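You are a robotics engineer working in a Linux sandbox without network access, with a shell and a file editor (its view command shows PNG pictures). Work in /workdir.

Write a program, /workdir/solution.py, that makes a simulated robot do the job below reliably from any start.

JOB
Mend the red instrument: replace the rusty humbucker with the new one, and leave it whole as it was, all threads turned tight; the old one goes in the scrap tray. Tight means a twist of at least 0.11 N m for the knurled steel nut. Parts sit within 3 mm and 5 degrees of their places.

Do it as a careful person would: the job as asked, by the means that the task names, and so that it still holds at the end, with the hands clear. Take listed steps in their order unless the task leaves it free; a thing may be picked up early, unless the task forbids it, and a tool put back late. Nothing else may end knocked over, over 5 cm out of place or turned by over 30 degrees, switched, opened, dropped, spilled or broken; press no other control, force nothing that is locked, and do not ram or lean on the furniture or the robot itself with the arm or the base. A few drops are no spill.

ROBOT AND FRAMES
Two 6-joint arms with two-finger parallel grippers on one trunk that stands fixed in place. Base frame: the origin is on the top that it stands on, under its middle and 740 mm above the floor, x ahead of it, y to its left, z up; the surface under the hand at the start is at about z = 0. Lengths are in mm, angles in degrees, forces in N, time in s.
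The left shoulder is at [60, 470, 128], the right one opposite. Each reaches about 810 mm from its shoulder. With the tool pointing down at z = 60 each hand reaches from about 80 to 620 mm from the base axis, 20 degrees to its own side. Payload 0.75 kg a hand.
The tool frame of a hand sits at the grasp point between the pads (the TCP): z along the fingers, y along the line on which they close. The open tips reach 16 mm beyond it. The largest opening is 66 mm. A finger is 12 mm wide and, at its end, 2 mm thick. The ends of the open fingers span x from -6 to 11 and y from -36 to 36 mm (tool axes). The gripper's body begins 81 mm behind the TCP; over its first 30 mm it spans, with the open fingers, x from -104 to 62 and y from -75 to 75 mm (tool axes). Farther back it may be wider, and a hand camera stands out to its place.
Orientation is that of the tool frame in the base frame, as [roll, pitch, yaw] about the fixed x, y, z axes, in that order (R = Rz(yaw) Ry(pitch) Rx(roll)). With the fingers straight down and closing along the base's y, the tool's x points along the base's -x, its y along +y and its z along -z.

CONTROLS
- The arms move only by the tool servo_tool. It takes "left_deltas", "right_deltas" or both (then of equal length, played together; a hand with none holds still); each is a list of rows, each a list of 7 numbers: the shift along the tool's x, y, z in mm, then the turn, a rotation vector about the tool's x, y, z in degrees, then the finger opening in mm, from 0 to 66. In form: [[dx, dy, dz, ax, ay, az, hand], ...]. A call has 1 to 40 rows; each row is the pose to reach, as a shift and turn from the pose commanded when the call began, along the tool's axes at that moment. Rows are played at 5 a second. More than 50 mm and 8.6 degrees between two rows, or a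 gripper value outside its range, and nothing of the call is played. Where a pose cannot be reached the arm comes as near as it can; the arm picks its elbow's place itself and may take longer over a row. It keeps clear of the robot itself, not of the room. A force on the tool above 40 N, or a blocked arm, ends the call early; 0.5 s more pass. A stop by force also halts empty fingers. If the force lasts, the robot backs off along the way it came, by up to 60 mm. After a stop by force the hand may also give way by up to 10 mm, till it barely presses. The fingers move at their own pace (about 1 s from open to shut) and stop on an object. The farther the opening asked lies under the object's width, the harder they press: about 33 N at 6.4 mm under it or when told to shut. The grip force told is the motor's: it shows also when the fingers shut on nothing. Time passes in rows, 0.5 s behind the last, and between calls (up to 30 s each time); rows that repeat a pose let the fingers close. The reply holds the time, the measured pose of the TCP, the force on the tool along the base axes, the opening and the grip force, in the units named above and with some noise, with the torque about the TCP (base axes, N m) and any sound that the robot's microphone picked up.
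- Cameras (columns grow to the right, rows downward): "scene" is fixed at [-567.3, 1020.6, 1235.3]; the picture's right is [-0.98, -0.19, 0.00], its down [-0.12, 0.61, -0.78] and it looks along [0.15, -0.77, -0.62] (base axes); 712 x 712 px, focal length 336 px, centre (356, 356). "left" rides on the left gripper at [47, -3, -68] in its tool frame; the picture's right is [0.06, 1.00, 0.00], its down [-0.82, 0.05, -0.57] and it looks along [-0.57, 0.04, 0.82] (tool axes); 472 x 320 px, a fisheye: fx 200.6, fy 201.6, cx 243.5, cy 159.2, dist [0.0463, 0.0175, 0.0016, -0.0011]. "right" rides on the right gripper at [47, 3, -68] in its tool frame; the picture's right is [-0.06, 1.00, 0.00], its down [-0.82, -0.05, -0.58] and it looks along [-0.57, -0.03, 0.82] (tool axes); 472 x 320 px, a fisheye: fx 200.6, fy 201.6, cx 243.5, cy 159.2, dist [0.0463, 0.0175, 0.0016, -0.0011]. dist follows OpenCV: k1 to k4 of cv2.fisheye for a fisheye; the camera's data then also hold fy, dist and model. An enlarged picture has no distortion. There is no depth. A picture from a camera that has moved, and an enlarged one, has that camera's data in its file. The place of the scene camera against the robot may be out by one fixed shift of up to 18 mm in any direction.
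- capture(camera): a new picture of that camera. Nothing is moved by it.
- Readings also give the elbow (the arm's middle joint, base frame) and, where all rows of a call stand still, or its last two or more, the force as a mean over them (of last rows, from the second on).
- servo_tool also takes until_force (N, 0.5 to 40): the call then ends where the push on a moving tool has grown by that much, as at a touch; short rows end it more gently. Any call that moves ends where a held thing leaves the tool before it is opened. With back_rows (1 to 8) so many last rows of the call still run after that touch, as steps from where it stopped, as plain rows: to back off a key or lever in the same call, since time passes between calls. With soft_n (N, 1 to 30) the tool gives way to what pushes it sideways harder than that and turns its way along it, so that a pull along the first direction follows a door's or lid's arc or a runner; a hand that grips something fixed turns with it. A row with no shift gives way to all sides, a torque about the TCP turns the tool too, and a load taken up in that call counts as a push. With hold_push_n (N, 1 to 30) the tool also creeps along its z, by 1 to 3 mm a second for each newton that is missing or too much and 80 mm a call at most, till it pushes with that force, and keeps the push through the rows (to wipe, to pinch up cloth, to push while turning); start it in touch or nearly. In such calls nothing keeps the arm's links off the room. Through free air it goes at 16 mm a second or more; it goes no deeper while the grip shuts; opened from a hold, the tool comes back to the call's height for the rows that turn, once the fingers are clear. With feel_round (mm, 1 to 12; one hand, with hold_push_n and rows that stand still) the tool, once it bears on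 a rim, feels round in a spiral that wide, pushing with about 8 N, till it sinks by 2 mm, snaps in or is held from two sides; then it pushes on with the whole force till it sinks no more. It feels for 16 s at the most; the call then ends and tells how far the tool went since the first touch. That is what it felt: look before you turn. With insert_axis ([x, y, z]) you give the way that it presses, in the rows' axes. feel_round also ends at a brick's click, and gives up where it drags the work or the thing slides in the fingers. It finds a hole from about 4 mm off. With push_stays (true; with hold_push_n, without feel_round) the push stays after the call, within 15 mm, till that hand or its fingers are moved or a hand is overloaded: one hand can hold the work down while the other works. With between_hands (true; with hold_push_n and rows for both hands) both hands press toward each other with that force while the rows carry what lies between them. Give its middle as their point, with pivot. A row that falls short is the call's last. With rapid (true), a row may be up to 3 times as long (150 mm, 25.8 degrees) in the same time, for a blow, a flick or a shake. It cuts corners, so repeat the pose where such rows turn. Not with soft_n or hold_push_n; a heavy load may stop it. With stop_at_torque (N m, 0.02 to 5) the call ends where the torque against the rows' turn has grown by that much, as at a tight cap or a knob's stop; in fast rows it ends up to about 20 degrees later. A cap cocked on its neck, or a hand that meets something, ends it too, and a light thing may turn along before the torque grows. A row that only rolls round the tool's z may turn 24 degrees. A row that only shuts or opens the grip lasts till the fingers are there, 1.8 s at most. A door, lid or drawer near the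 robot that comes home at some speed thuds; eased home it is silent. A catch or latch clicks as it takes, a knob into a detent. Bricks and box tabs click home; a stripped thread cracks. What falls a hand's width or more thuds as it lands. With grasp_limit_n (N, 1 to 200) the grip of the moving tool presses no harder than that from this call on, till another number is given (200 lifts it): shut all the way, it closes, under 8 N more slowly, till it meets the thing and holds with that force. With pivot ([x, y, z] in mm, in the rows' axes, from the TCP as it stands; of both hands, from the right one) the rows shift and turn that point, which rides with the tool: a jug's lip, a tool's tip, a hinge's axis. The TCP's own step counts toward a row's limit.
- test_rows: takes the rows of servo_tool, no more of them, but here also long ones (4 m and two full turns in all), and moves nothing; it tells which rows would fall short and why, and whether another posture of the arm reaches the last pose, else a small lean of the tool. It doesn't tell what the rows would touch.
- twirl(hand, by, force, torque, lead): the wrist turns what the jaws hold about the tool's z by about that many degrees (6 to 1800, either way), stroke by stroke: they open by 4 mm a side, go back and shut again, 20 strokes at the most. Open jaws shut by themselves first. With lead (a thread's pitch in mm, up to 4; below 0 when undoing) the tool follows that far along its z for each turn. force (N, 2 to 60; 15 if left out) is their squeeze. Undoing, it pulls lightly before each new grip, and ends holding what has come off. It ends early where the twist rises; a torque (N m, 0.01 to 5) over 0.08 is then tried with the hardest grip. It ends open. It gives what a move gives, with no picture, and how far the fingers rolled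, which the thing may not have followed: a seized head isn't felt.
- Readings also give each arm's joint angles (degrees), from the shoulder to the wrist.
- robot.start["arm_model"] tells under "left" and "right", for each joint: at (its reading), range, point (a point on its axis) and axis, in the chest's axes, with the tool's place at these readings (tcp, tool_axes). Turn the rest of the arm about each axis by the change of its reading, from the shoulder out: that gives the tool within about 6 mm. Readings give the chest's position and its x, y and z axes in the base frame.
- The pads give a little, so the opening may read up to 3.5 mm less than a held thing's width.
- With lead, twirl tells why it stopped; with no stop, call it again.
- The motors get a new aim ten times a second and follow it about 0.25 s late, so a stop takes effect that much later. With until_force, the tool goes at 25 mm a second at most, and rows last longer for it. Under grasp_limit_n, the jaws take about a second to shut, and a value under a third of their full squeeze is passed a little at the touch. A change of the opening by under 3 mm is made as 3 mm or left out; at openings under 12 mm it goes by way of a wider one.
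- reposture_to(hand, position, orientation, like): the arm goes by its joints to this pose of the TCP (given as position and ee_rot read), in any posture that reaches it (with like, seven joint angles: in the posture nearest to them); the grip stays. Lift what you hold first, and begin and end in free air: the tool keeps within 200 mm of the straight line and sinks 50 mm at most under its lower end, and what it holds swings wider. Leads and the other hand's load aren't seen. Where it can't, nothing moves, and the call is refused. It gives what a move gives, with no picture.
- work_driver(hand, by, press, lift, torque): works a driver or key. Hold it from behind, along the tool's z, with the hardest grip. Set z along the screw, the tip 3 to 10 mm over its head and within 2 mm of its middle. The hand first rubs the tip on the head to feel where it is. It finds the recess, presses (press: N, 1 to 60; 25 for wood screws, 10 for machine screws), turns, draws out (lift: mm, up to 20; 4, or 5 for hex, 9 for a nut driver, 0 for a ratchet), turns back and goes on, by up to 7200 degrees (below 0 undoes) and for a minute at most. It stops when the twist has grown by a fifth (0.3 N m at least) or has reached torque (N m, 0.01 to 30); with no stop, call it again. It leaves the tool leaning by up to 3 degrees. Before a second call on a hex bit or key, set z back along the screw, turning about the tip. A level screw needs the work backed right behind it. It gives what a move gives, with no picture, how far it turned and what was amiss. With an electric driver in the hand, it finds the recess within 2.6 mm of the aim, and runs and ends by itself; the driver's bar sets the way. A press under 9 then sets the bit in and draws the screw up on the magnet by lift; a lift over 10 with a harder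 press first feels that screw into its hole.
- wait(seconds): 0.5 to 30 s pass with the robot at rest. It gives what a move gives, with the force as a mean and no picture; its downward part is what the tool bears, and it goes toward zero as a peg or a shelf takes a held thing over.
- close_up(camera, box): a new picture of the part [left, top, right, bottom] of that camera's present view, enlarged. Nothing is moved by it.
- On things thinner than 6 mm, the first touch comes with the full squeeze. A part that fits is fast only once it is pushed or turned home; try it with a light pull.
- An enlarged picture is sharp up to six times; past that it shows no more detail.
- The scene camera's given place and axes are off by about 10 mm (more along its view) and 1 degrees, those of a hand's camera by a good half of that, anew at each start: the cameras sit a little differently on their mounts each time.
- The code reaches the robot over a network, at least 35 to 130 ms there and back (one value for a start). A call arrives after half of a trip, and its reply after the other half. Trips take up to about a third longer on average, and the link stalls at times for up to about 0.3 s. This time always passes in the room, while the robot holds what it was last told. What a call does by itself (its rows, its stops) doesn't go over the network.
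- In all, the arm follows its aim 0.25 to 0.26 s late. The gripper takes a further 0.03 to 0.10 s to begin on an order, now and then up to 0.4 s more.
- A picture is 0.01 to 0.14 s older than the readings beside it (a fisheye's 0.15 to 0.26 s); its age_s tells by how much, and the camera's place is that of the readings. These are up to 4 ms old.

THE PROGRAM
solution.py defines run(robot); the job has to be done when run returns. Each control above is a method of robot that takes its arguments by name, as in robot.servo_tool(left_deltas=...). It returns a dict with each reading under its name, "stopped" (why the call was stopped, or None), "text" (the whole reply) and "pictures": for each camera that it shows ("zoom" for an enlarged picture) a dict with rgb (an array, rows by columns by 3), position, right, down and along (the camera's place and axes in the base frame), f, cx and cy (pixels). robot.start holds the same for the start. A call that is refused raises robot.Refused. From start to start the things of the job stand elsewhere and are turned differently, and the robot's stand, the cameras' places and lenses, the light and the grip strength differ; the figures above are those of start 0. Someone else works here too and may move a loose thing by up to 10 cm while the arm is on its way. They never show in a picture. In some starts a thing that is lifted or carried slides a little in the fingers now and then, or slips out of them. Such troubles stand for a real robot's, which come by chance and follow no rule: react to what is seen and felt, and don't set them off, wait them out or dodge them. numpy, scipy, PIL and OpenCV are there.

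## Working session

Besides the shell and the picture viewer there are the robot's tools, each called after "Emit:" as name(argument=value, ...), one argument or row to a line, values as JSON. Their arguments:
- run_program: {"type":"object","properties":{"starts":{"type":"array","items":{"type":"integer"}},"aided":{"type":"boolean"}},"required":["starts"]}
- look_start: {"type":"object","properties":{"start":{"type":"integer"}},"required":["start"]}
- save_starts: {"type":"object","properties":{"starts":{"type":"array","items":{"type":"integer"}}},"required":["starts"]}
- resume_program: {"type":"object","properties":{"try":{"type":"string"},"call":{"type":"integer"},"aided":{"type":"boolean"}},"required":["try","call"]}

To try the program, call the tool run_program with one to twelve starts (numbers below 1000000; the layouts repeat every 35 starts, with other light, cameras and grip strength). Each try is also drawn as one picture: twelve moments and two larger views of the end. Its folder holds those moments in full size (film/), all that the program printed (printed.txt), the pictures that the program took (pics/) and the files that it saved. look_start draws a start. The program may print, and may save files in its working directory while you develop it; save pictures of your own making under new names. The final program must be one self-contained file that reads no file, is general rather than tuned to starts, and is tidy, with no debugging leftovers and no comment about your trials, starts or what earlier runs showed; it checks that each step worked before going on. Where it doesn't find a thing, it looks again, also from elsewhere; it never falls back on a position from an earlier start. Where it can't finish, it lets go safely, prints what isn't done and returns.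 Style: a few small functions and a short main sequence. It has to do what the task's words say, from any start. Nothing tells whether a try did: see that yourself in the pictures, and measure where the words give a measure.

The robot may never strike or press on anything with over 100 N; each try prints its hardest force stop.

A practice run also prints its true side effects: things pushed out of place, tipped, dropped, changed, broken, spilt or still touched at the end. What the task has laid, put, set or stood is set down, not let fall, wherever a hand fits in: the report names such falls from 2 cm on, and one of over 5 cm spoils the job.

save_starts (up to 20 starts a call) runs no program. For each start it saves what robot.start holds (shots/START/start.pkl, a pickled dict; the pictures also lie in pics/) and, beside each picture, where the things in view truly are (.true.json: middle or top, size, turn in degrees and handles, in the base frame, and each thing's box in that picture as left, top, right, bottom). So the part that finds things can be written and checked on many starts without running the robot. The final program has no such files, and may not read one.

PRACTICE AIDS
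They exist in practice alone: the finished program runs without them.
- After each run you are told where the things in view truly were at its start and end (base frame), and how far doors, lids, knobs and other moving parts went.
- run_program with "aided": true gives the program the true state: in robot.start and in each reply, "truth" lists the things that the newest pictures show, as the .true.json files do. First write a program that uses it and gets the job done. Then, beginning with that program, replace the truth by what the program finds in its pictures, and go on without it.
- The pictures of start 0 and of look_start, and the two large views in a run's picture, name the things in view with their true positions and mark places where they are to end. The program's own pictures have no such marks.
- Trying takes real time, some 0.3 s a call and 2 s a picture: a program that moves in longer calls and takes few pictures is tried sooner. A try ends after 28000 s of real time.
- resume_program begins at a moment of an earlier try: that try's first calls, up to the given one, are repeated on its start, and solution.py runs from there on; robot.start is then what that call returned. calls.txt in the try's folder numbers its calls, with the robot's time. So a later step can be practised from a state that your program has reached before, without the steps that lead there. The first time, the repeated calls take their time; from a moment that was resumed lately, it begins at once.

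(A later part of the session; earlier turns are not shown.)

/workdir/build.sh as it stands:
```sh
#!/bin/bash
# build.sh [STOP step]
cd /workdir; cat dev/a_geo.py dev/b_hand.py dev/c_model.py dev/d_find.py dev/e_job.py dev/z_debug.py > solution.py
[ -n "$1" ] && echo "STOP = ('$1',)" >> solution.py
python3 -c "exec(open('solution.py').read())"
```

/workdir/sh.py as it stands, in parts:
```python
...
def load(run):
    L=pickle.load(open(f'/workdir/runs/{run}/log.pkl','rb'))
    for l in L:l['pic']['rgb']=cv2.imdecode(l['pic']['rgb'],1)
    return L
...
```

```bash
cd /workdir && cat dev/e_job.py dev/z_debug.py; cat res.py pr.sh
```

```text
# ---------------------------------------------------------------- handling parts

class Bench:
    """The two hands, the instrument's pose G, and the loose parts."""

    def __init__(self, robot):
        self.left, self.right = self.hands = [Hand(robot, side) for side in ("left", "right")]
        self.left.team = self.right.team = self.hands
        self.G, self.model = None, closed_model
        self.plate, self.rusty, self.new, self.tray = map(replace, (COVER, RUSTY, NEW, TRAY))
        self.nuts, self.knobs = [replace(NUT) for _ in POSTS], [replace(KNOB) for _ in POSTS[:2]]

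    def fix(self, hand, views=None):
        return hand.fix(self.model, self.G, views)

    def obstacles(self, but=None):
        parts = [self.plate, self.rusty, self.new, self.tray, *self.nuts, *self.knobs]
        held = [hand.part for hand in self.hands]
        tops = [apply(part.pose, at_height(part.footprint, part.top)) for part in parts
                if part.pose is not None and part is not but and part not in held]
        return tops + [apply(self.G, outline) for outline in (BODY, *CLAMPS)]

    def search(self, hand, part):
        """Find a part from above, beginning where it was seen last."""
        near = np.array([260, -260]) if part.pose is None else part.pose[:2, 3]
        body = covered([apply(self.G, BODY)])
        others = covered(self.obstacles(part)[1:-4])
        distance = norm(GRID - near, axis=-1)
        allowed = ~others * (~body if part.pose is None else ramp(distance, 500, 120))
        for lookout in lookouts(hand, near):
            hand.travel(lookout, None if hand.part else 66)
            views = hand.look_around()
            self.fix(hand, views)
            floor = body * BODY_TOP - part.hull[:, 2].min()
            for M in likely_places(top_view(views, floor + 0.8 * part.top), part, allowed, 5):
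                seen = hand.see(part, shift(z=floor[tuple(cells(M[:3, 3])[::-1])]) @ M, 7)
                if seen is not None:
                    part.pose = seen
                    return
        raise Failed(f"the {part.name} is nowhere to be seen")

    def free_spot(self, hand, room):
        """A pose on the bare mat, with so much room round it, that the hand reaches with ease."""
        wish = apply(self.G, (-120, 190, 0) if hand is self.left else (-150, -310, 0))[:2]
        for lookout in lookouts(hand, wish):
            hand.travel(lookout)
            views = hand.look_around()
            self.fix(hand, views)
            rgb, taken = top_view(views, 0), covered(self.obstacles())
            hue, distance = rgb / (rgb.sum(-1, keepdims=True) + 1), norm(GRID - wish, axis=-1)
            mat = np.median(hue[rgb.any(-1) & ~taken & (distance < 150)], axis=0)
            bare = (norm(cv2.blur(hue, (3, 3)) - mat, axis=-1) < 0.05) & ~taken
            free = (cv2.distanceTransform(bare.astype(np.uint8), cv2.DIST_L2, 5) * CELL > room) & (GRID[..., 0] > 170)
            if free.any():
                spot = shift(*GRID[free][distance[free].argmin()]) @ spin(z=heading(self.G))
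                if hand.can_reach(spot @ down((0, 0, TIP))):
                    return spot
        raise Failed("there is no free spot on the mat")

    def choose_grasp(self, hand, part):
        """The plainest grasp of a loose part that is in reach and has room for the fingers."""
        obstacles, shape = self.obstacles(part), hand_shape(part.width + 10)
        for need in (4.0, 1.0, -2.0):
            for _, turn, grasp in grasps(part):
                goal = part.pose @ spin(z=turn) @ grasp
                if clearance(apply(goal, shape), obstacles) > need and hand.can_reach(goal):
                    part.pose = part.pose @ spin(z=turn)
                    return grasp, part.width + (10 if need < 4 or grasp[2, 2] > -0.99 or grasp[0, 3] else 12)
        raise Failed(f"the {part.name} lies out of the {hand.side} hand's reach")

    def approach(self, hand, part, grasp, opening):
        """Bring the open fingers round a part, looking again on the way."""
        for back, doubt in ((60, 9), (part.top - grasp[2, 3] + TIP + 8, 3)):
            hand.travel(part.pose @ grasp @ shift(z=-back), opening)
            if part.pose[2, 3] + part.top > BODY_TOP:
                self.fix(hand)
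            seen = hand.see(part, part.pose, doubt)
            if seen is None:
                raise Lost(f"the {part.name} is not where it was")
            part.pose = seen
        hand.reach(part.pose @ grasp, (1.0, 1.5))

    def take(self, hand, part, grasp, opening):
        self.approach(hand, part, grasp, opening)
        if abs(hand.grip(0) - part.width) > 2.5:
            raise Lost(f"the fingers missed the {part.name}")
        hand.part, hand.held = part, inv(hand.pose) @ part.pose
        hand.move(shift(z=30) @ hand.pose, pace=3)
        if part is not self.plate:
            hand.see_held()

    def release(self, hand):
        """Open the fingers and draw them back."""
        if hand.part:
            hand.part.pose = hand.pose @ hand.held
        hand.part = None
        hand.grip(min(max(hand.opening, hand.gap + 11), 66))
        hand.move(hand.pose @ shift(z=-40), pace=10)

    def set_down(self, hand, spot):
        part, goal = hand.part, spot @ inv(hand.held)
        hand.travel(shift(z=30) @ goal)
        if hand.feel(shift(z=-20) @ goal, 6):
            raise Failed(f"the {part.name} found nothing to rest on")
        self.release(hand)
        seen = hand.see(part, part.pose, 4)
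        if seen is None:
            raise Lost(f"the {part.name} is not where it was set down")
        part.pose = seen

    def handle(self, hand, part, deliver, seated=False):
        """Take a part and deliver it; whenever it gets away, find it and begin again."""
        for _ in range(6):
            try:
                if hand.part is not part and seated:
                    self.take(hand, part, part.grasp, part.width + 14)
                elif hand.part is not part:
                    grasp, opening = self.choose_grasp(hand, part)
                    self.take(hand, part, grasp, opening)
                    if norm(offset(grasp, part.grasp)) > 1:
                        self.set_down(hand, self.free_spot(hand, 55))
                        continue
                return deliver()
            except (Lost, Blocked) as trouble:
                print("Trying again:", trouble)
                if hand.part:
                    hand.rise()
                else:
                    self.release(hand)
                    self.search(hand, part)
                    seated = False
        raise Failed(f"the {part.name} got away again and again")

    def insert(self, hand, seat, entry, watcher=None, point=(0, 0, 0)):
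        """Lower the held part onto its seat; where it catches on a rim, feel round or aim again."""
        def observe():
            if not watcher:
                self.fix(hand)
            hand.see_held(watcher)

        def seated():
            miss = offset(seat @ shift(*point), hand.pose @ hand.held @ shift(*point))
            return norm(miss[:2]) < 3 and miss[2] < 2.2

        def goal(height):
            return shift(z=height) @ seat @ inv(hand.held)

        hand.travel(goal(entry + 20))
        observe()
        for attempt in range(6):
            for within in ((1.5, 2), (0.7, 2)):
                hand.reach(goal(entry), within, apply(hand.held, point))
                observe()
            hand.feel(goal(-1), 8)
            upright = (hand.aim[:3, :3].T @ (0, 0, -1)).tolist()
            if not seated() and (attempt or hand.part.width > 30):
                hand.press(5, feel_round=3, insert_axis=upright)
            if seated():
                hand.press(5, insert_axis=upright)
                hand.see_held(watcher)
                if seated():
                    return
            hand.move(shift(z=entry + 4 - offset(seat, hand.pose @ hand.held)[2]) @ hand.pose, pace=4)
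            hand.see_held(watcher)
        raise Failed(f"the {hand.part.name} does not go into its place")

    def check_seated(self, hand, part, seat):
        seen = hand.see(part, seat, 2)
        if seen is None or norm(offset(seat, seen)[:2]) > 3 or abs(offset(seat, seen)[2]) > 2:
            raise Lost(f"the {part.name} does not sit in its place")
        part.pose = seen


def rest(hand):
    hand.travel(down((300, 260 if hand.side == "left" else -280, 220)))


def regrip(hand, axis, height, angle):
    """Turn the open fingers back to this wrist angle and shut them on the nut."""
    hand.grip(28)
    hand.roll(angle)
    goal = down((*axis, height + TIP), heading(hand.pose))
    miss = offset(hand.pose, goal)
    if norm(miss[:2]) > 1.3 or abs(miss[2]) > 1.5:
        hand.reach(goal, (1, 1.3))
    if abs(hand.grip(0) - NUT.width) > 2.5:
        raise Lost("the nut is not on its post")


def tightening_stroke(hand, idle):
    """Turn the gripped nut on, slowly once it resists; returns the greatest twist that it took."""
    start, twists = None, []
    while hand.joints[5] > -160:
        step = min(4 if twists else 22, hand.joints[5] + 165)
        hand.play([hand.relaxed() @ shift(z=step / 360) @ spin(z=step)])
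        twist = hand.twist(1) - np.median(idle)
        if twists or twist > 0.05:
            twist = hand.twist(5) - np.median(idle)
        if twist < 0.05:
            idle.append(twist + np.median(idle))
            twists, start = [], hand.pose
            continue
        twists.append(twist)
        slipped = start is not None and norm(offset(start, hand.pose)[:2]) > 3
        if np.mean(twists[-2:]) > 0.16 or slipped or len(twists) > 10:
            break
    return np.mean(sorted(twists)[-2:]) if twists else 0.0


# ---------------------------------------------------------------- the steps of the job

def find_instrument(bench):
    hand = bench.left
    for arm in bench.hands:
        rest(arm)
        for lean in (0, 20, -15):
            arm.move(arm.pose @ spin(y=-lean))
            if arm.calibrate():
                break
        else:
            raise Failed(f"the {arm.side} camera does not show the fingers")
    for lookout in lookouts(hand, (360, 60)):
        hand.travel(lookout)
        views = hand.look_around()
        for M in likely_places(top_view(views, PLATE_TOP), COVER, 1, 2):
            if hand.fix(closed_model, M, views):
                break
        else:
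            continue
        # The wrist's reading may be degrees out, so take the instrument's heading from a move along it.
        ends = []
        for place in ((-40, 150, 190), (-40, -10, 170)):
            hand.travel(M @ down(place))
            if hand.fix(closed_model, M):
                ends.append((hand.read[:3, 3], hand.pose[:3, 3]))
        if len(ends) == 2:
            (read, seen), (read_to, seen_to) = ends
            turn = np.degrees(np.angle(complex(*(read_to - read)[:2]) / complex(*(seen_to - seen)[:2])))
            correction = nudge(np.r_[(read_to - seen_to)[:2], 0, 0, 0, turn], seen_to)
            bench.G, hand.error = correction @ M, offset(hand.read, correction @ hand.pose)
            bench.plate.pose, bench.rusty.pose = bench.G, bench.G @ PICKUP_SEAT
            for parts, height in ((bench.nuts, PLATE_TOP), (bench.knobs, KNOB_SEAT)):
                for part, post in zip(parts, POSTS):
                    part.pose = bench.G @ shift(*post, height)
            return
    raise Failed("the red instrument is nowhere to be seen")


def find_supplies(bench):
    rest(bench.left)
    bench.search(bench.right, bench.tray)
    bench.search(bench.right, bench.new)
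    rest(bench.right)


def pull_knob(bench, k):
    hand = bench.left
    spot = bench.free_spot(hand, 30)
    bench.handle(hand, bench.knobs[k], lambda: bench.set_down(hand, spot), seated=True)


def undo_nut(bench, k):
    hand, nut = bench.left, bench.nuts[k]
    spot = bench.free_spot(hand, 30)
    for height in (100, 72):
        hand.travel(nut.pose @ shift(z=height - 54) @ nut.grasp, 28)
        if not bench.fix(hand):
            raise Failed("the instrument is not where it was")
    hand.reach(nut.pose @ shift(z=2) @ nut.grasp, (1, 2))
    home = hand.joints[5]
    for stroke in range(12):
        regrip(hand, nut.pose[:2, 3], PLATE_TOP + 2 + min(0.9 * stroke, 4.6), -165)
        hand.roll(165, rise=0.9)
        if stroke > 5 and hand.feel(shift(z=9) @ hand.pose, 12):
            break
    else:
        raise Failed("the nut does not come off its thread")
    hand.part, hand.held = nut, inv(nut.grasp)

    def park():
        if hand.part is nut and abs(hand.joints[5]) > 150:
            hand.feel(shift(z=22) @ hand.pose, 12)
            hand.roll(home)
            hand.see_held()
        bench.set_down(hand, spot)
    bench.handle(hand, nut, park)


def hold_plate_aside(bench):
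    hand = bench.left
    hand.travel(bench.G @ shift(-40, 210, 64) @ inv(hand.held))


def lift_plate(bench):
    def aside():
        bench.model = open_model
        hold_plate_aside(bench)
    bench.handle(bench.left, bench.plate, aside, seated=True)


def scrap_rusty(bench):
    hand, tray = bench.right, bench.tray

    def into_tray():
        for _ in range(4):
            turn = min(tray.turns, key=lambda turn: abs(wrap(heading(tray.pose) + turn + 90)))
            spot = tray.pose @ spin(z=turn) @ shift(0, -12, 4)
            hand.travel(raised(spot @ inv(hand.held)))
            seen = hand.see(tray, tray.pose, 9)
            if seen is None:
                bench.search(hand, tray)
            elif norm(offset(tray.pose, seen)[:2]) < 20:
                spot, tray.pose = seen @ inv(tray.pose) @ spot, seen
                return bench.set_down(hand, spot)
            else:
                tray.pose = seen
        raise Failed("the scrap tray does not stay put")
    bench.handle(hand, bench.rusty, into_tray, seated=True)


def fit_new(bench):
    hand, seat = bench.right, bench.G @ PICKUP_SEAT

    def into_cavity():
        bench.insert(hand, seat, 20)
        bench.release(hand)
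        bench.fix(hand)
        bench.check_seated(hand, bench.new, seat)
    bench.handle(hand, bench.new, into_cavity)


def refit_plate(bench):
    hand, watcher = bench.left, bench.right
    for place in ((-126, -117, 170), (-110, -140, 190), (-140, -100, 160)):
        watcher.travel(bench.G @ down(place, 60), 66)
        watcher.anchor()
        if bench.fix(watcher):
            break
    else:
        raise Failed("the instrument is not where it was")

    def onto_posts():
        bench.insert(hand, bench.G, 28, watcher, (*POSTS[1], PLATE_TOP))
        bench.release(hand)
        bench.check_seated(watcher, bench.plate, bench.G)
    bench.handle(hand, bench.plate, onto_posts)
    bench.model = closed_model
    rest(watcher)


def do_up_nut(bench, k):
    hand, nut = bench.left, bench.nuts[k]
    seat = bench.G @ shift(*POSTS[k], PLATE_TOP)

    def onto_thread():
        bench.insert(hand, shift(z=5) @ seat, 20 if k < 2 else 9)
        axis, home, hand.part = (hand.pose @ hand.held)[:2, 3], hand.joints[5], None
        nut.pose, idle, tries = seat, [0.0], 0
        for stroke in range(13):
            regrip(hand, axis, PLATE_TOP + max(6.5 - 0.9 * stroke, 2.5), 165)
            twist = tightening_stroke(hand, idle)
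            tries += twist > 0.08
            if twist > 0.14 or tries > 2:
                break
        hand.anchor()
        bench.release(hand)
        hand.roll(home)
        bench.fix(hand)
        bench.check_seated(hand, nut, seat)
        if twist < 0.115:
            raise Failed(f"the nut took a twist of only {twist:.2f} N m")
    bench.handle(hand, nut, onto_thread)


def push_knob_on(bench, k):
    hand, knob = bench.left, bench.knobs[k]
    seat = shift(*bench.nuts[k].pose[:2, 3], KNOB_SEAT) @ spin(z=heading(bench.G))

    def onto_shaft():
        bench.insert(hand, shift(z=0.5) @ seat, 15)
        bench.release(hand)
        bench.fix(hand)
        bench.check_seated(hand, knob, seat)
        top = shift(*knob.pose[:2, 3], KNOB_SEAT + knob.top) @ down((-2.5, 0, TIP), heading(bench.G)) @ shift(x=-5)
        for force in (23, 28, 30):
            hand.move(shift(z=12) @ top, 6)
            hand.reach(shift(z=4) @ top, (1, 2))
            hand.feel(shift(z=-3) @ top, 6)
            snapped = "heard" in hand.press(force, 2)["text"]
            hand.move(shift(z=25) @ top, pace=10)
            if snapped:
                hand.grip(30)
                bench.fix(hand)
                return bench.check_seated(hand, knob, seat)
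        raise Failed("the knob does not snap home")
    bench.handle(hand, knob, onto_shaft)


def clear_hands(bench):
    for hand in bench.hands:
        rest(hand)


def steps():
    return [("find", find_instrument), ("supplies", find_supplies),
            *[(f"pull{k}", pull_knob, k) for k in range(2)],
            *[(f"undo{k}", undo_nut, k) for k in range(3)],
            ("lift", lift_plate), ("scrap", scrap_rusty), ("new", fit_new), ("refit", refit_plate),
            *[(f"nut{k}", do_up_nut, k) for k in range(3)],
            *[(f"knob{k}", push_knob_on, k) for k in range(2)],
            ("clear", clear_hands)]


# ---------------------------------------------------------------- DEV ONLY
import pickle, base64, types, copy
np.set_printoptions(precision=2, suppress=True, linewidth=200)
LOG, MOVES = [], []
_fit, _move, _look = fit, Arm.move, Hand.picture
def fit(views, model, M, pivot, sigma, reach, **k):
    out = _fit(views, model, M, pivot, sigma, reach, **k)
    d = out[0] @ inv(M); pv = np.asarray(pivot, float)
    print(f'   fit {getattr(model, "__name__", "?")} #{[getattr(v, "id", -1) for v in views]} share {out[1]:.2f} d', apply(d, pv) - pv, rotvec(d))
    for v in views:
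        if hasattr(v, 'id') and v.id < len(LOG):
            LOG[v.id]['fits'].append(dict(name=getattr(model, '__name__', '?'), M0=M, M=out[0], share=out[1], camera=v.camera, pivot=pv, sigma=sigma, reach=reach, hidden=np.packbits(v.hidden),
                                          edges=[apply(out[0], e[0]) for e in model(apply(inv(out[0]), v.camera[:3, 3]), v)]))
    return out
def move(self, goal, *a, **k):
    import sys
    out = _move(self, goal, *a, **k); m = offset(self.pose, goal)
    print(f'  {self.side[0]} {sys._getframe(1).f_code.co_name} {goal[:3, 3].round(1)} miss {m[:3].round(1)} {m[3:].round(1)} gap {self.gap} c{CALLS[0]}', TEXT[0])
    return out
TEXT = ['']
def look(self, *a, **k):
    v = _look(self, *a, **k); v.id = len(LOG)
    LOG.append(dict(side=self.side, pic=v.lens, camera=v.camera, read=self.read, pose=self.pose, eye=self.eye, gap=self.gap, fits=[], tag=TAG[0], truth=LAST[0].get('truth'), joints=self.joints, call=CALLS[0]))
    return v
_rows = Arm.play
def rows(self, *a, **k):
    import sys
    who = sys._getframe(1).f_code.co_name
    out = _rows(self, *a, **k); TEXT[0] = extra(out)[:150]
    MOVES.append(dict(side=self.side, aim=self.aim, read=self.read, q=self.solve(self.read), qa=self.solve(self.aim), F=out[self.side + '_ft_force'], T=out[self.side + '_wrist_torque'], by=who, tag=TAG[0], text=extra(out)))
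    if who not in ('move', 'tune'):
        print(f'  {self.side[0]} {who} at {self.pose[:3, 3].round(1)} j6 {self.joints[5]} F {out[self.side + "_ft_force"]} Tz {out[self.side + "_wrist_torque"][2]} gap {self.gap} c{CALLS[0]}', TEXT[0])
    return out
Arm.move, Hand.picture, Arm.play = move, look, rows
def traced(owner, name, show=lambda a, out: ''):
    f = getattr(owner, name) if owner else globals()[name]
    def g(*a, **k):
        out = f(*a, **k); print(f' > {name}', show(a, out)); return out
    setattr(owner, name, g) if owner else globals().__setitem__(name, g)
def brief(M): return None if M is None else np.r_[M[:3, 3], heading(M)].round(1)
traced(Arm, 'tune', lambda a, o: f'{a[0].side} sag {a[0].sag} friction {a[0].friction}')
traced(Hand, 'fix', lambda a, o: f'{o} {a[0].error}')
traced(Bench, 'search', lambda a, o: f'{a[2].name} {brief(a[2].pose)}')
traced(Bench, 'free_spot', lambda a, o: brief(o))
traced(Bench, 'choose_grasp', lambda a, o: f'{brief(a[2].pose)} {offset(a[2].grasp, o[0])} {o[1]}')
traced(Bench, 'check_seated', lambda a, o: f'{a[2].name} {offset(a[3], a[2].pose)}')
traced(Hand, 'see_held', lambda a, o: f'{o} {offset(inv(a[0].part.grasp), a[0].held)}')
traced(None, 'tightening_stroke', lambda a, o: f'{o:.3f} idle {np.median(a[1]):.3f}')
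TAG, CALLS, LAST, CHECK = [''], [0], [{}], {}
def tag(t): TAG[0] = t; print('==', t, 'call', CALLS[0])
def extra(reply):
    return ' | '.join(l for l in reply['text'].split('\n') if not l.startswith(("stops so far", 'left_', 'right_', 'chest', 'time_s', 'left joints', 'right joints')))
def truth(name, near=None):
    T = LAST[0].get('truth') or []; T = T['things'] if isinstance(T, dict) else T
    T = [t for t in T if t['name'] == name and 'centre' in t]
    if near is not None: T = sorted(T, key=lambda t: norm(np.array(t['centre'][:2]) - near[:2]))[:1]
    return [(t['centre'], t['yaw'], t['tilt'], t['foot_top_z']) for t in T]
class Spy:
    def __init__(s, robot): s.__dict__['r'] = robot
    def __getattr__(s, n):
        f = getattr(s.r, n)
        if n in ('start', 'Refused'): return f
        def g(**k):
            CALLS[0] += 1
            LAST[0] = f(**k)
            return LAST[0]
        return g
class P(pickle.Pickler):
    def persistent_id(s, o):
        if isinstance(o, Spy): return 'robot'
        if isinstance(o, np.ndarray) and o.ndim == 3 and o.shape[2] == 3 and o.shape[0] > 100: return ('im',) + o.shape
        if isinstance(o, type) and globals().get(o.__name__) is o: return ('g', o.__name__)
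        if isinstance(o, types.FunctionType) and globals().get(o.__name__) is o: return ('g', o.__name__)
def freeze(o):
    import io; b = io.BytesIO(); P(b).dump(o); return b.getvalue()
def thaw(b, robot):
    import io
    class U(pickle.Unpickler):
        def persistent_load(s, p):
            return robot if p == 'robot' else globals()[p[1]] if p[0] == 'g' else np.zeros(p[1:], np.uint8)
    return U(io.BytesIO(b)).load()
RESUME, STOP = None, ()
def run(robot):
    robot = Spy(robot)
    try:
        if RESUME:
            name, CALLS[0], blob = RESUME
            job = thaw(base64.b64decode(blob), robot)
            todo = steps()[[s[0] for s in steps()].index(name):]
        else:
            job, todo = Bench(robot), steps()
        for name, step, *args in todo:
            tag(name)
            CHECK[name] = (CALLS[0], freeze(job))
            if name in STOP: break
            step(job, *args)
        print('FINISHED')
    except Failed as e:
        import traceback; print('FAILED', TAG[0], e, '||', extra(LAST[0])[:300], [f.name for f in traceback.extract_tb(e.__traceback__)])
    except Exception:
        import traceback; print('FAILED CRASH', TAG[0], traceback.format_exc())
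    finally:
        for l in LOG:
            l['pic'] = dict(l['pic']); l['pic']['rgb'] = cv2.imencode('.png', l['pic']['rgb'])[1]
        pickle.dump(LOG, open('log.pkl', 'wb'))
        pickle.dump(MOVES, open('moves.pkl', 'wb'))
        pickle.dump(CHECK, open('check.pkl', 'wb'))
        print('. ' * 5 + '\n' * 3000)
"""res.py RUN STEP : append resume state to solution.py, print the call number"""
import sys,pickle,base64
C=pickle.load(open(f'/workdir/runs/{sys.argv[1]}/check.pkl','rb'))
if len(sys.argv)<3: print({k:v[0] for k,v in C.items()}); sys.exit()
n,b=C[sys.argv[2]]
open('/workdir/solution.py','a').write(f'\nRESUME = {(sys.argv[2],n,base64.b64encode(b).decode())!r}\n')
print('resume',sys.argv[1],'call',n)
#!/bin/bash
# pr.sh RUN [sed-range] [width]
grep -v '^$' /workdir/runs/$1/printed.txt | grep -v limber | sed -n "${2:-1,\$}p" | cut -c1-${3:-200}
```

```bash
cd /workdir; cat sh.py; ./build.sh
```

```text
"""show logged views: sh.py RUN id id ... [-c cols] [-H h]"""
import sys,pickle,cv2,numpy as np,argparse
from lm import grid
exec(open('/workdir/dev/a_geo.py').read())
def load(run):
    L=pickle.load(open(f'/workdir/runs/{run}/log.pkl','rb'))
    for l in L:l['pic']['rgb']=cv2.imdecode(l['pic']['rgb'],1)
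    return L
def overlay(l,fits=True):
    im=l['pic']['rgb'].copy()
    for f,col in zip(l['fits'] if fits else [],[(0,255,0),(255,0,255),(0,255,255),(255,128,0)]*5):
        v=View(l['pic'],f['camera'])
        for X in f['edges']:
            for a in v.project(X)[v.shows(X)]: cv2.circle(im,tuple((a*16).round().astype(int)),12,col,-1,cv2.LINE_AA,4)
    return im
if __name__=='__main__':
    p=argparse.ArgumentParser();p.add_argument('run');p.add_argument('ids',nargs='*',type=int);p.add_argument('-c',type=int,default=4);p.add_argument('-H',type=int,default=330);p.add_argument('-n',action='store_true');a=p.parse_args()
    L=load(a.run);ids=a.ids or range(len(L))
    grid([overlay(L[i],not a.n) for i in ids],a.c,a.H,labels=[f'{i} {L[i]["tag"]}' for i in ids])
```

Emit:
run_program(
  starts=[0,3],
  aided=true,
)

```text
start 0: the program ran to its end; ended at 46 s after 37 calls; force stops 0; side effects: none; picture: runs/038_start0/film.png
truly, at the start (base frame, mm): new humbucker middle [169.0, -265.0, 14.0], turned 145.0 degrees; scratch plate middle [349.0, 17.0, 58.0], turned -90.0 degrees; knurled steel nut middle [277.0, 65.0, 56.0], turned -90.0 degrees; dome knob middle [277.0, 65.0, 71.0], turned -90.0 degrees; rusty humbucker middle [366.0, -13.0, 50.0], turned -90.0 degrees; scrap tray top [319.0, -349.0, 4.0], turned -81.0 degrees; bass neck middle [415.0, 566.0, 13.0], turned -90.0 degrees; scrap tray middle [319.0, -349.0, 15.0], turned -81.0 degrees; bass tuner middle [204.0, 440.0, 28.0], turned -88.0 degrees; bass tuner middle [201.0, 555.0, 28.0], turned -94.0 degrees; bass tuner middle [202.0, 325.0, 28.0], turned -92.0 degrees; folded teal t-shirt middle [324.0, -648.0, 31.0], turned -89.0 degrees; folded teal t-shirt middle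 [327.0, -644.0, 10.0], turned -91.0 degrees; bass tuner middle [204.0, 670.0, 28.0], turned -87.0 degrees; leaflet middle [606.0, 757.0, 133.0], turned -90.0 degrees; leaflet middle [616.0, -102.0, 133.0], turned -93.0 degrees
truly, at the end (base frame, mm): new humbucker middle [169.0, -265.0, 14.0], turned 145.0 degrees; scratch plate middle [349.0, 17.0, 58.0], turned -90.0 degrees; knurled steel nut middle [277.0, 65.0, 56.0], turned -90.0 degrees; knurled steel nut middle [270.0, 15.0, 56.0], turned -90.0 degrees; knurled steel nut middle [266.0, -33.0, 56.0], turned -90.0 degrees; dome knob middle [277.0, 65.0, 71.0], turned -90.0 degrees; dome knob middle [270.0, 15.0, 71.0], turned -90.0 degrees; rusty humbucker middle [366.0, -13.0, 50.0], turned -90.0 degrees; scrap tray top [319.0, -349.0, 4.0], turned -81.0 degrees; scrap tray middle [319.0, -349.0, 15.0], turned -81.0 degrees; bass tuner middle [202.0, 325.0, 28.0], turned -92.0 degrees; leaflet middle [616.0, -102.0, 133.0], turned -93.0 degrees; bass tuner middle [204.0, 440.0, 28.0], turned -88.0 degrees; folded teal t-shirt middle [324.0, -648.0, 31.0], turned -89.0 degrees; folded teal t-shirt middle [327.0, -644.0, 10.0], turned -91.0 degrees

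start 3: the program ran to its end; ended at 43 s after 37 calls; force stops 0; side effects: none; picture: runs/038_start3/film.png
truly, at the start (base frame, mm): new humbucker middle [237.0, -276.0, 14.0], turned 84.0 degrees; scratch plate middle [349.0, 17.0, 58.0], turned -90.0 degrees; knurled steel nut middle [277.0, 65.0, 56.0], turned -90.0 degrees; knurled steel nut middle [270.0, 15.0, 56.0], turned -90.0 degrees; knurled steel nut middle [266.0, -33.0, 56.0], turned -90.0 degrees; dome knob middle [277.0, 65.0, 71.0], turned -90.0 degrees; dome knob middle [270.0, 15.0, 71.0], turned -90.0 degrees; rusty humbucker middle [366.0, -13.0, 50.0], turned -90.0 degrees; scrap tray top [375.0, -360.0, 4.0], turned -89.0 degrees; scrap tray middle [375.0, -360.0, 15.0], turned -89.0 degrees; leaflet middle [620.0, -174.0, 133.0], turned -87.0 degrees; bass tuner middle [202.0, 325.0, 28.0], turned -92.0 degrees
truly, at the end (base frame, mm): new humbucker middle [237.0, -276.0, 14.0], turned 84.0 degrees; scratch plate middle [349.0, 17.0, 58.0], turned -90.0 degrees; knurled steel nut middle [277.0, 65.0, 56.0], turned -90.0 degrees; knurled steel nut middle [270.0, 15.0, 56.0], turned -90.0 degrees; knurled steel nut middle [266.0, -33.0, 56.0], turned -90.0 degrees; dome knob middle [277.0, 65.0, 71.0], turned -90.0 degrees; dome knob middle [270.0, 15.0, 71.0], turned -90.0 degrees; rusty humbucker middle [366.0, -13.0, 50.0], turned -90.0 degrees; scrap tray top [375.0, -360.0, 4.0], turned -89.0 degrees; scrap tray middle [375.0, -360.0, 15.0], turned -89.0 degrees; bass tuner middle [202.0, 325.0, 28.0], turned -92.0 degrees; leaflet middle [620.0, -174.0, 133.0], turned -87.0 degrees; bass tuner middle [204.0, 440.0, 28.0], turned -88.0 degrees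; folded teal t-shirt middle [324.0, -648.0, 31.0], turned -89.0 degrees; folded teal t-shirt middle [327.0, -644.0, 10.0], turned -91.0 degrees
```

```bash
cd /workdir && ./pr.sh 038_start0 '1,200' 220; ./pr.sh 038_start3 '1,200' 260 | tail -20
```

```text
== find call 0
  l travel [300. 260. 220.] miss [ 0.8 -0.1  0.4] [-0.4  0.2  0.1] gap 66.0 c1 
 > tune left sag [-0.03 -0.65 -0.26  0.04 -0.14  0.  ] friction [0.12 0.62 0.34 0.17 0.26 0.2 ]
  l travel [300. 260. 220.] miss [0.2 0.8 2. ] [-0.2 -0.1  0. ] gap 66.0 c7 
  l find_instrument [299.8 259.2 218. ] miss [-0.2  0.3 -0.2] [ 0.1  0.  -0. ] gap 66.0 c8 
  l grip at [300.3 259.1 218.2] j6 41.2 F [-1.1, 0.0, 0.9] Tz 0.0 gap 24.4 c9 
  l grip at [300.2 259.  218.2] j6 41.2 F [0.3, -0.8, 1.0] Tz 0.02 gap 65.8 c11 
   fit fingers_model #[0, 1] share 0.94 d [ 0.3   5.82 -8.48] [0.33 0.05 0.82]
  r travel [ 300. -280.  220.] miss [-0.1 -0.5  2.6] [ 0.4 -0.2 -0. ] gap 66.0 c13 
 > tune right sag [-0.05 -0.66 -0.51  0.1   0.1   0.01] friction [0.1  0.62 0.39 0.2  0.26 0.14]
  r travel [ 300. -280.  220.] miss [ 0.2 -0.3 -0.1] [ 0.  -0.1 -0.2] gap 66.0 c19 
  r find_instrument [ 299.8 -279.7  220.1] miss [-0.3 -0.3 -0.2] [-0.1  0.1  0. ] gap 66.0 c20 
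  r grip at [ 300.1 -279.5  220.3] j6 38.1 F [0.3, -0.2, 1.0] Tz -0.01 gap 24.4 c21 
  r grip at [ 300.1 -279.5  220.4] j6 38.1 F [1.2, 1.0, 0.7] Tz 0.0 gap 65.5 c23 
   fit fingers_model #[2, 3] share 0.97 d [ 4.8   1.83 -6.2 ] [ 0.26  0.01 -0.56]
  l travel [360.  60. 200.] miss [ 0.  -2.3  3.5] [-0.5 -0.4 -0.1] gap 65.8 c25 
 > tune left sag [-0.06 -1.25 -0.29 -0.09 -0.08 -0.09] friction [0.09 0.76 0.43 0.12 0.18 0.14]
  l travel [360.  60. 200.] miss [-0.9 -0.6 -2.2] [ 0.1  0.2 -0.1] gap 65.8 c31 
   fit closed_model #[4, 5] share 0.95 d [-19.3   -0.86   2.79] [ 0.45 -3.92  1.87]
 > fix True [19.08  0.21 -4.11 -0.45  3.92 -1.87]
  l travel [346. 130. 190.] miss [-1.1 -0.6 -1.5] [0.1 0.3 0.1] gap 65.8 c34 
  l travel [346. 130. 190.] miss [-1.  -0.7 -1.5] [0.1 0.2 0.2] gap 65.8 c35 
   fit closed_model #[6, 7] share 0.88 d [ 1.97  3.33 -4.4 ] [1.51 0.09 0.03]
 > fix True [17.1  -3.    0.37 -1.97  3.81 -1.95]
FAILED find the left hand cannot reach [346. -30. 170.] || 0.85 times; it has an f, cx and cy of its own ['run', 'find_instrument', 'travel', 'move', 'move']
. . . . . 
  l grip at [300.6 260.7 219. ] j6 41.0 F [2.0, -0.7, 0.2] Tz -0.04 gap 66.0 c11 
   fit fingers_model #[0, 1] share 0.98 d [-1.8  -2.04 -4.64] [-0.05 -0.15  0.4 ]
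  r travel [ 300. -280.  220.] miss [ 0.5  0.8 -3.6] [-0.3  0.5 -0.2] gap 66.0 c13 
 > tune right sag [ 0.13 -0.65 -0.29  0.03 -0.11  0.16] friction [0.09 0.62 0.37 0.24 0.3  0.14]
  r travel [ 300. -280.  220.] miss [-0.9 -0.2  1.3] [ 0.  -0.  -0.1] gap 66.0 c19 
  r find_instrument [ 300.9 -279.8  218.7] miss [-0.1 -0.1 -0.1] [-0.   0.1 -0. ] gap 66.0 c20 
  r grip at [ 300.7 -279.9  218.9] j6 38.2 F [-1.2, -0.6, -0.2] Tz 0.02 gap 24.5 c21 
  r grip at [ 300.4 -279.6  218.9] j6 38.4 F [-2.4, -2.0, -1.4] Tz -0.01 gap 66.0 c23 
   fit fingers_model #[2, 3] share 0.98 d [ 5.73  4.65 -3.28] [ 0.51 -0.71  0.13]
  l travel [360.  60. 200.] miss [ 1.7 -2.7  1.1] [-0.2 -0.4 -0.1] gap 66.0 c25 
 > tune left sag [ 0.01 -1.2  -0.22 -0.04 -0.28  0.03] friction [0.09 0.71 0.34 0.23 0.33 0.14]
  l travel [360.  60. 200.] miss [-0.9 -0.3  1.4] [ 0.1  0.2 -0.2] gap 66.0 c31 
   fit closed_model #[4, 5] share 0.95 d [-10.46  -4.93   2.3 ] [ 2.56 -3.77 -3.15]
 > fix True [ 9.99  5.37 -3.2  -2.56  3.77  3.15]
  l travel [338. 138. 190.] miss [ 0.5 -0.3 -1.6] [ 0.3  0.2 -0.2] gap 66.0 c34 
  l travel [338. 138. 190.] miss [ 0.7 -0.5  0.2] [-0.  -0.1  0.3] gap 66.0 c35 
   fit closed_model #[6, 7] share 0.86 d [ 2.11  2.58 -4.87] [ 0.05  0.55 -0.36]
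 > fix True [ 7.85  2.78  1.65 -2.64  3.21  3.49]
FAILED find the left hand cannot reach [338. -22. 170.] || 0.85 times; it has an f, cx and cy of its own ['run', 'find_instrument', 'travel', 'move', 'move']
. . . . . 
```

```bash
cd /workdir && python3 l2.py; cat l2.py; python3 - <<'E'
import json,glob
for s in (0,31):
    print(s)
    seen=set()
    for f in glob.glob(f'shots/{s}/**/*.true.json',recursive=True):
        T=json.load(open(f)); T=T['things'] if isinstance(T,dict) else T
        for t in T:
            k=(t['name'],tuple(t.get('centre',t.get('top',[]))))
            if k not in seen: seen.add(k); print('  ',k,t.get('yaw'))
E
```

```text
 0 new [ 169. -265.]   235 body   61 tray   61 | tray [319.0, -349.0] 9 leaflet [616.0, -102.0] -3 end y -312.0
 1 new [ 253. -275.]   177 body    1 tray  201 | tray [519.0, -424.0] 5 leaflet [623.0, -112.0] -2 end y -322.0
 2 new [ 267. -391.]    14 body  100 tray   77 | tray [433.0, -359.0] -11 leaflet [630.0, -209.0] 0 end y -419.0
 3 new [ 237. -276.]   174 body   11 tray   66 | tray [375.0, -360.0] 1 leaflet [620.0, -174.0] 3 end y -384.0
 4 new [ 174. -270.]   -64 body   56 tray   89 | tray [332.0, -386.0] -82
 5 new [ 272. -349.]   -34 body   62 tray   61 | tray [410.0, -416.0] -4 leaflet [610.0, -142.0] -3 end y -352.0
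 6 new [ 273. -289.]   188 body   12 tray   58 | tray [364.0, -426.0] 2 leaflet [617.0, -191.0] -3 end y -401.0
 7 new [ 124. -293.]   195 body  118 tray  329 | tray [527.0, -414.0] -1 leaflet [610.0, -68.0] 0 end y -278.0
 8 new [  78. -312.]    39 body  167 tray  204 | tray [362.0, -381.0] -21 leaflet [622.0, -113.0] 1 end y -323.0
 9 new [ 193. -332.]    88 body   85 tray   73 | tray [357.0, -387.0] 7
10 new [ 190. -351.]    20 body  102 tray  104 | tray [377.0, -356.0] -10 leaflet [608.0, -133.0] 1 end y -343.0
11 new [ 215. -429.]   119 body  159 tray  198 | tray [500.0, -393.0] -2
12 new [ 214. -368.]    13 body  102 tray   80 | tray [377.0, -353.0] 23 leaflet [618.0, -163.0] 4 end y -373.0
13 new [ 294. -349.]   105 body   52 tray   49 | tray [431.0, -416.0] 2 leaflet [597.0, -64.0] 3 end y -274.0
14 new [ 197. -245.]     2 body   28 tray   89 | tray [368.0, -344.0] 22 leaflet [628.0, -214.0] -2 end y -424.0
15 new [  86. -244.]     6 body  132 tray  211 | tray [361.0, -364.0] -7 leaflet [629.0, -167.0] 0 end y -377.0
16 new [ 286. -292.]    36 body   15 tray   45 | tray [374.0, -421.0] -6 leaflet [598.0, -184.0] 1 end y -394.0
17 new [ 150. -329.]   -18 body  107 tray   97 | tray [343.0, -373.0] 25 leaflet [602.0, -61.0] 8 end y -271.0
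18 new [  61. -158.]   244 body  134 tray  236 | tray [320.0, -390.0] 100 leaflet [600.0, -168.0] -1 end y -378.0
19 new [ 193. -292.]   -47 body   52 tray  144 | tray [410.0, -386.0] -7 leaflet [617.0, -127.0] 5 end y -337.0
20 new [ 122. -244.]   103 body   90 tray  165 | tray [355.0, -352.0] 258 leaflet [610.0, -57.0] -3 end y -267.0
21 new [ 256. -347.]   -45 body   71 tray  171 | tray [518.0, -422.0] 9 leaflet [609.0, -71.0] -1 end y -281.0
22 new [ 160. -305.]   -83 body   84 tray  119 | tray [382.0, -352.0] 20 leaflet [609.0, -187.0] 4 end y -397.0
23 new [ 178. -193.]    75 body   22 tray  182 | tray [377.0, -407.0] -12 leaflet [612.0, -87.0] -3 end y -297.0
24 new [ 165. -306.]    68 body   86 tray   54 | tray [310.0, -365.0] 5 leaflet [615.0, -94.0] 3 end y -304.0
25 new [ 277. -338.]   -59 body   50 tray   39 | tray [400.0, -414.0] 1 leaflet [600.0, -157.0] 0 end y -367.0
26 new [ 131. -137.]   -78 body   66 tray  250 | tray [399.0, -354.0] 33 leaflet [619.0, -129.0] -3 end y -339.0
27 new [191.  10.]    86 body   25 tray  219 | tray [204.0, -309.0] 215 leaflet [605.0, -102.0] 3 end y -312.0
28 new [  94. -134.]    93 body  104 tray  247 | tray [297.0, -423.0] 0 leaflet [627.0, -79.0] -1 end y -289.0
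29 new [ 157. -212.]   -12 body   52 tray  152 | tray [371.0, -356.0] 15 leaflet [611.0, -205.0] 4 end y -415.0
30 new [ 202. -308.]   102 body   58 tray  124 | tray [408.0, -399.0] -1 leaflet [601.0, -167.0] 2 end y -377.0
31 new [ 137. -188.]   116 body   61 tray  198 | tray [287.0, -438.0] 143 leaflet [608.0, -117.0] 5 end y -327.0
32 new [ 168. -298.]   -15 body   74 tray  168 | tray [412.0, -388.0] 4 leaflet [597.0, -81.0] 1 end y -291.0
33 new [181. -46.]    52 body   35 tray  198 | tray [275.0, -337.0] -13 leaflet [603.0, -131.0] 1 end y -341.0
34 new [ 227. -301.]   224 body   46 tray  100 | tray [410.0, -328.0] -7 leaflet [616.0, -139.0] 3 end y -349.0
import json,glob,numpy as np,cv2
B=np.array([(-75,139),(-104,122),(-122,94),(-131,38),(-130,-44),(-145,-94),(-150,-150),(-144,-186),(-122,-230),(-102,-244),(-42,-244),(-42,-273),(-24,-273),(-24,-244),(54,-244),(100,-220),(131,-190),(138,-130),(130,-14),(120,14),(96,34),(14,50),(9,99),(-31,108)],np.float32)
def R(a):a=np.radians(a);return np.array([[np.cos(a),np.sin(a)],[-np.sin(a),np.cos(a)]])
for n in range(35):
    T={}
    for f in glob.glob(f'shots/{n}/pics/*.true.json'):
        t=json.load(open(f))
        for k in (t['things'] if isinstance(t,dict) else t):
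            if 'centre' in k and (k['name']!='leaflet' or k['centre'][1]<400): T[k['name']]=k
    g=np.array([366,-13-50*(n==31)]);h=T.get('new humbucker');tr=T.get('scrap tray');lf=T.get('leaflet')
    s=f'{n:2d}'
    if h:
        c=np.array(h['centre'][:2]);side=[np.array([(x,y) for x in (-8,0,8)])@R(h['yaw']+90)+c for y in (19,-19)]
        d=min(-cv2.pointPolygonTest(B,tuple(map(float,p-g)),True) for q in side for p in q)
        s+=f" new {c} {h['yaw']+90:5.0f} body {d:4.0f}"
        if tr:
            Q=(np.array([(-65,-65),(65,-65),(65,65),(-65,65)])@R(tr['yaw'])+tr['centre'][:2]).astype(np.float32)
            s+=f" tray {min(-cv2.pointPolygonTest(Q,tuple(map(float,p)),True) for q in side for p in q):4.0f}"
    if tr: s+=f" | tray {tr['centre'][:2]} {tr['yaw']+90:.0f}"
    if lf: s+=f" leaflet {lf['centre'][:2]} {lf['yaw']+90:.0f} end y {lf['centre'][1]-210}"
    print(s)
0
   ('new humbucker', (169.0, -265.0, 14.0)) 145.0
   ('scratch plate', (349.0, 17.0, 58.0)) -90.0
   ('knurled steel nut', (277.0, 65.0, 56.0)) -90.0
   ('dome knob', (277.0, 65.0, 71.0)) -90.0
   ('rusty humbucker', (366.0, -13.0, 50.0)) -90.0
   ('scrap tray', (319.0, -349.0, 4.0)) -81.0
   ('bass neck', (415.0, 566.0, 13.0)) -90.0
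   ('scrap tray', (319.0, -349.0, 15.0)) -81.0
   ('bass tuner', (204.0, 440.0, 28.0)) -88.0
   ('bass tuner', (201.0, 555.0, 28.0)) -94.0
   ('bass tuner', (202.0, 325.0, 28.0)) -92.0
   ('folded teal t-shirt', (324.0, -648.0, 31.0)) -89.0
   ('folded teal t-shirt', (327.0, -644.0, 10.0)) -91.0
   ('bass tuner', (204.0, 670.0, 28.0)) -87.0
   ('leaflet', (606.0, 757.0, 133.0)) -90.0
   ('leaflet', (616.0, -102.0, 133.0)) -93.0
31
   ('new humbucker', (137.0, -188.0, 14.0)) 26.0
   ('scratch plate', (349.0, -33.0, 58.0)) -90.0
   ('knurled steel nut', (266.0, -83.0, 56.0)) -90.0
   ('rusty humbucker', (366.0, -63.0, 50.0)) -90.0
   ('scrap tray', (287.0, -438.0, 4.0)) 53.0
   ('bass neck', (415.0, 516.0, 13.0)) -90.0
   ('scrap tray', (287.0, -438.0, 15.0)) 53.0
   ('bass tuner', (201.0, 505.0, 28.0)) -94.0
   ('bass tuner', (204.0, 390.0, 28.0)) -88.0
   ('folded teal t-shirt', (324.0, -698.0, 31.0)) -89.0
   ('bass tuner', (204.0, 620.0, 28.0)) -87.0
   ('leaflet', (605.0, 707.0, 133.0)) -90.0
   ('folded teal t-shirt', (327.0, -694.0, 10.0)) -91.0
   ('bass tuner', (202.0, 275.0, 28.0)) -92.0
   ('leaflet', (608.0, -117.0, 133.0)) -85.0
```

Emit:
look_start(
  start=31,
)

```text
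time_s: 0.0
left_position: [396.4, 470.0, 268.4]
left_ee_rot: [179.9, -0.7, 179.8]
left_ft_force: [-0.1, 0.2, -0.6]
left_wrist_torque: [0.01, 0.03, -0.03]
left_finger_gap: 66.0
left_finger_force: 0.2
left_joint angles: [0.1, -3.4, 0.0, 86.3, -0.1, 97.9, -0.1]
left_elbow: [101.0, 470.0, 431.1]
right_position: [389.2, -447.4, 273.7]
right_ee_rot: [-180.0, -0.8, -179.9]
right_ft_force: [-0.9, 0.3, 1.2]
right_wrist_torque: [-0.02, 0.03, 0.02]
right_finger_gap: 66.0
right_finger_force: 0.1
right_joint angles: [3.9, -4.6, 0.0, 86.6, 0.1, 98.8, 3.7]
right_elbow: [96.0, -468.1, 431.9]
chest position: [0.1, 0.1, 128.1]
chest axes: [[1.0, 0.0004, 0.0], [-0.0004, 1.0, 0.0], [0.0, 0.0, 1.0]]
pictures: runs/039_start31/pics/000_scene.png, runs/039_start31/pics/000_right.png, runs/039_start31/pics/000_left.png
```

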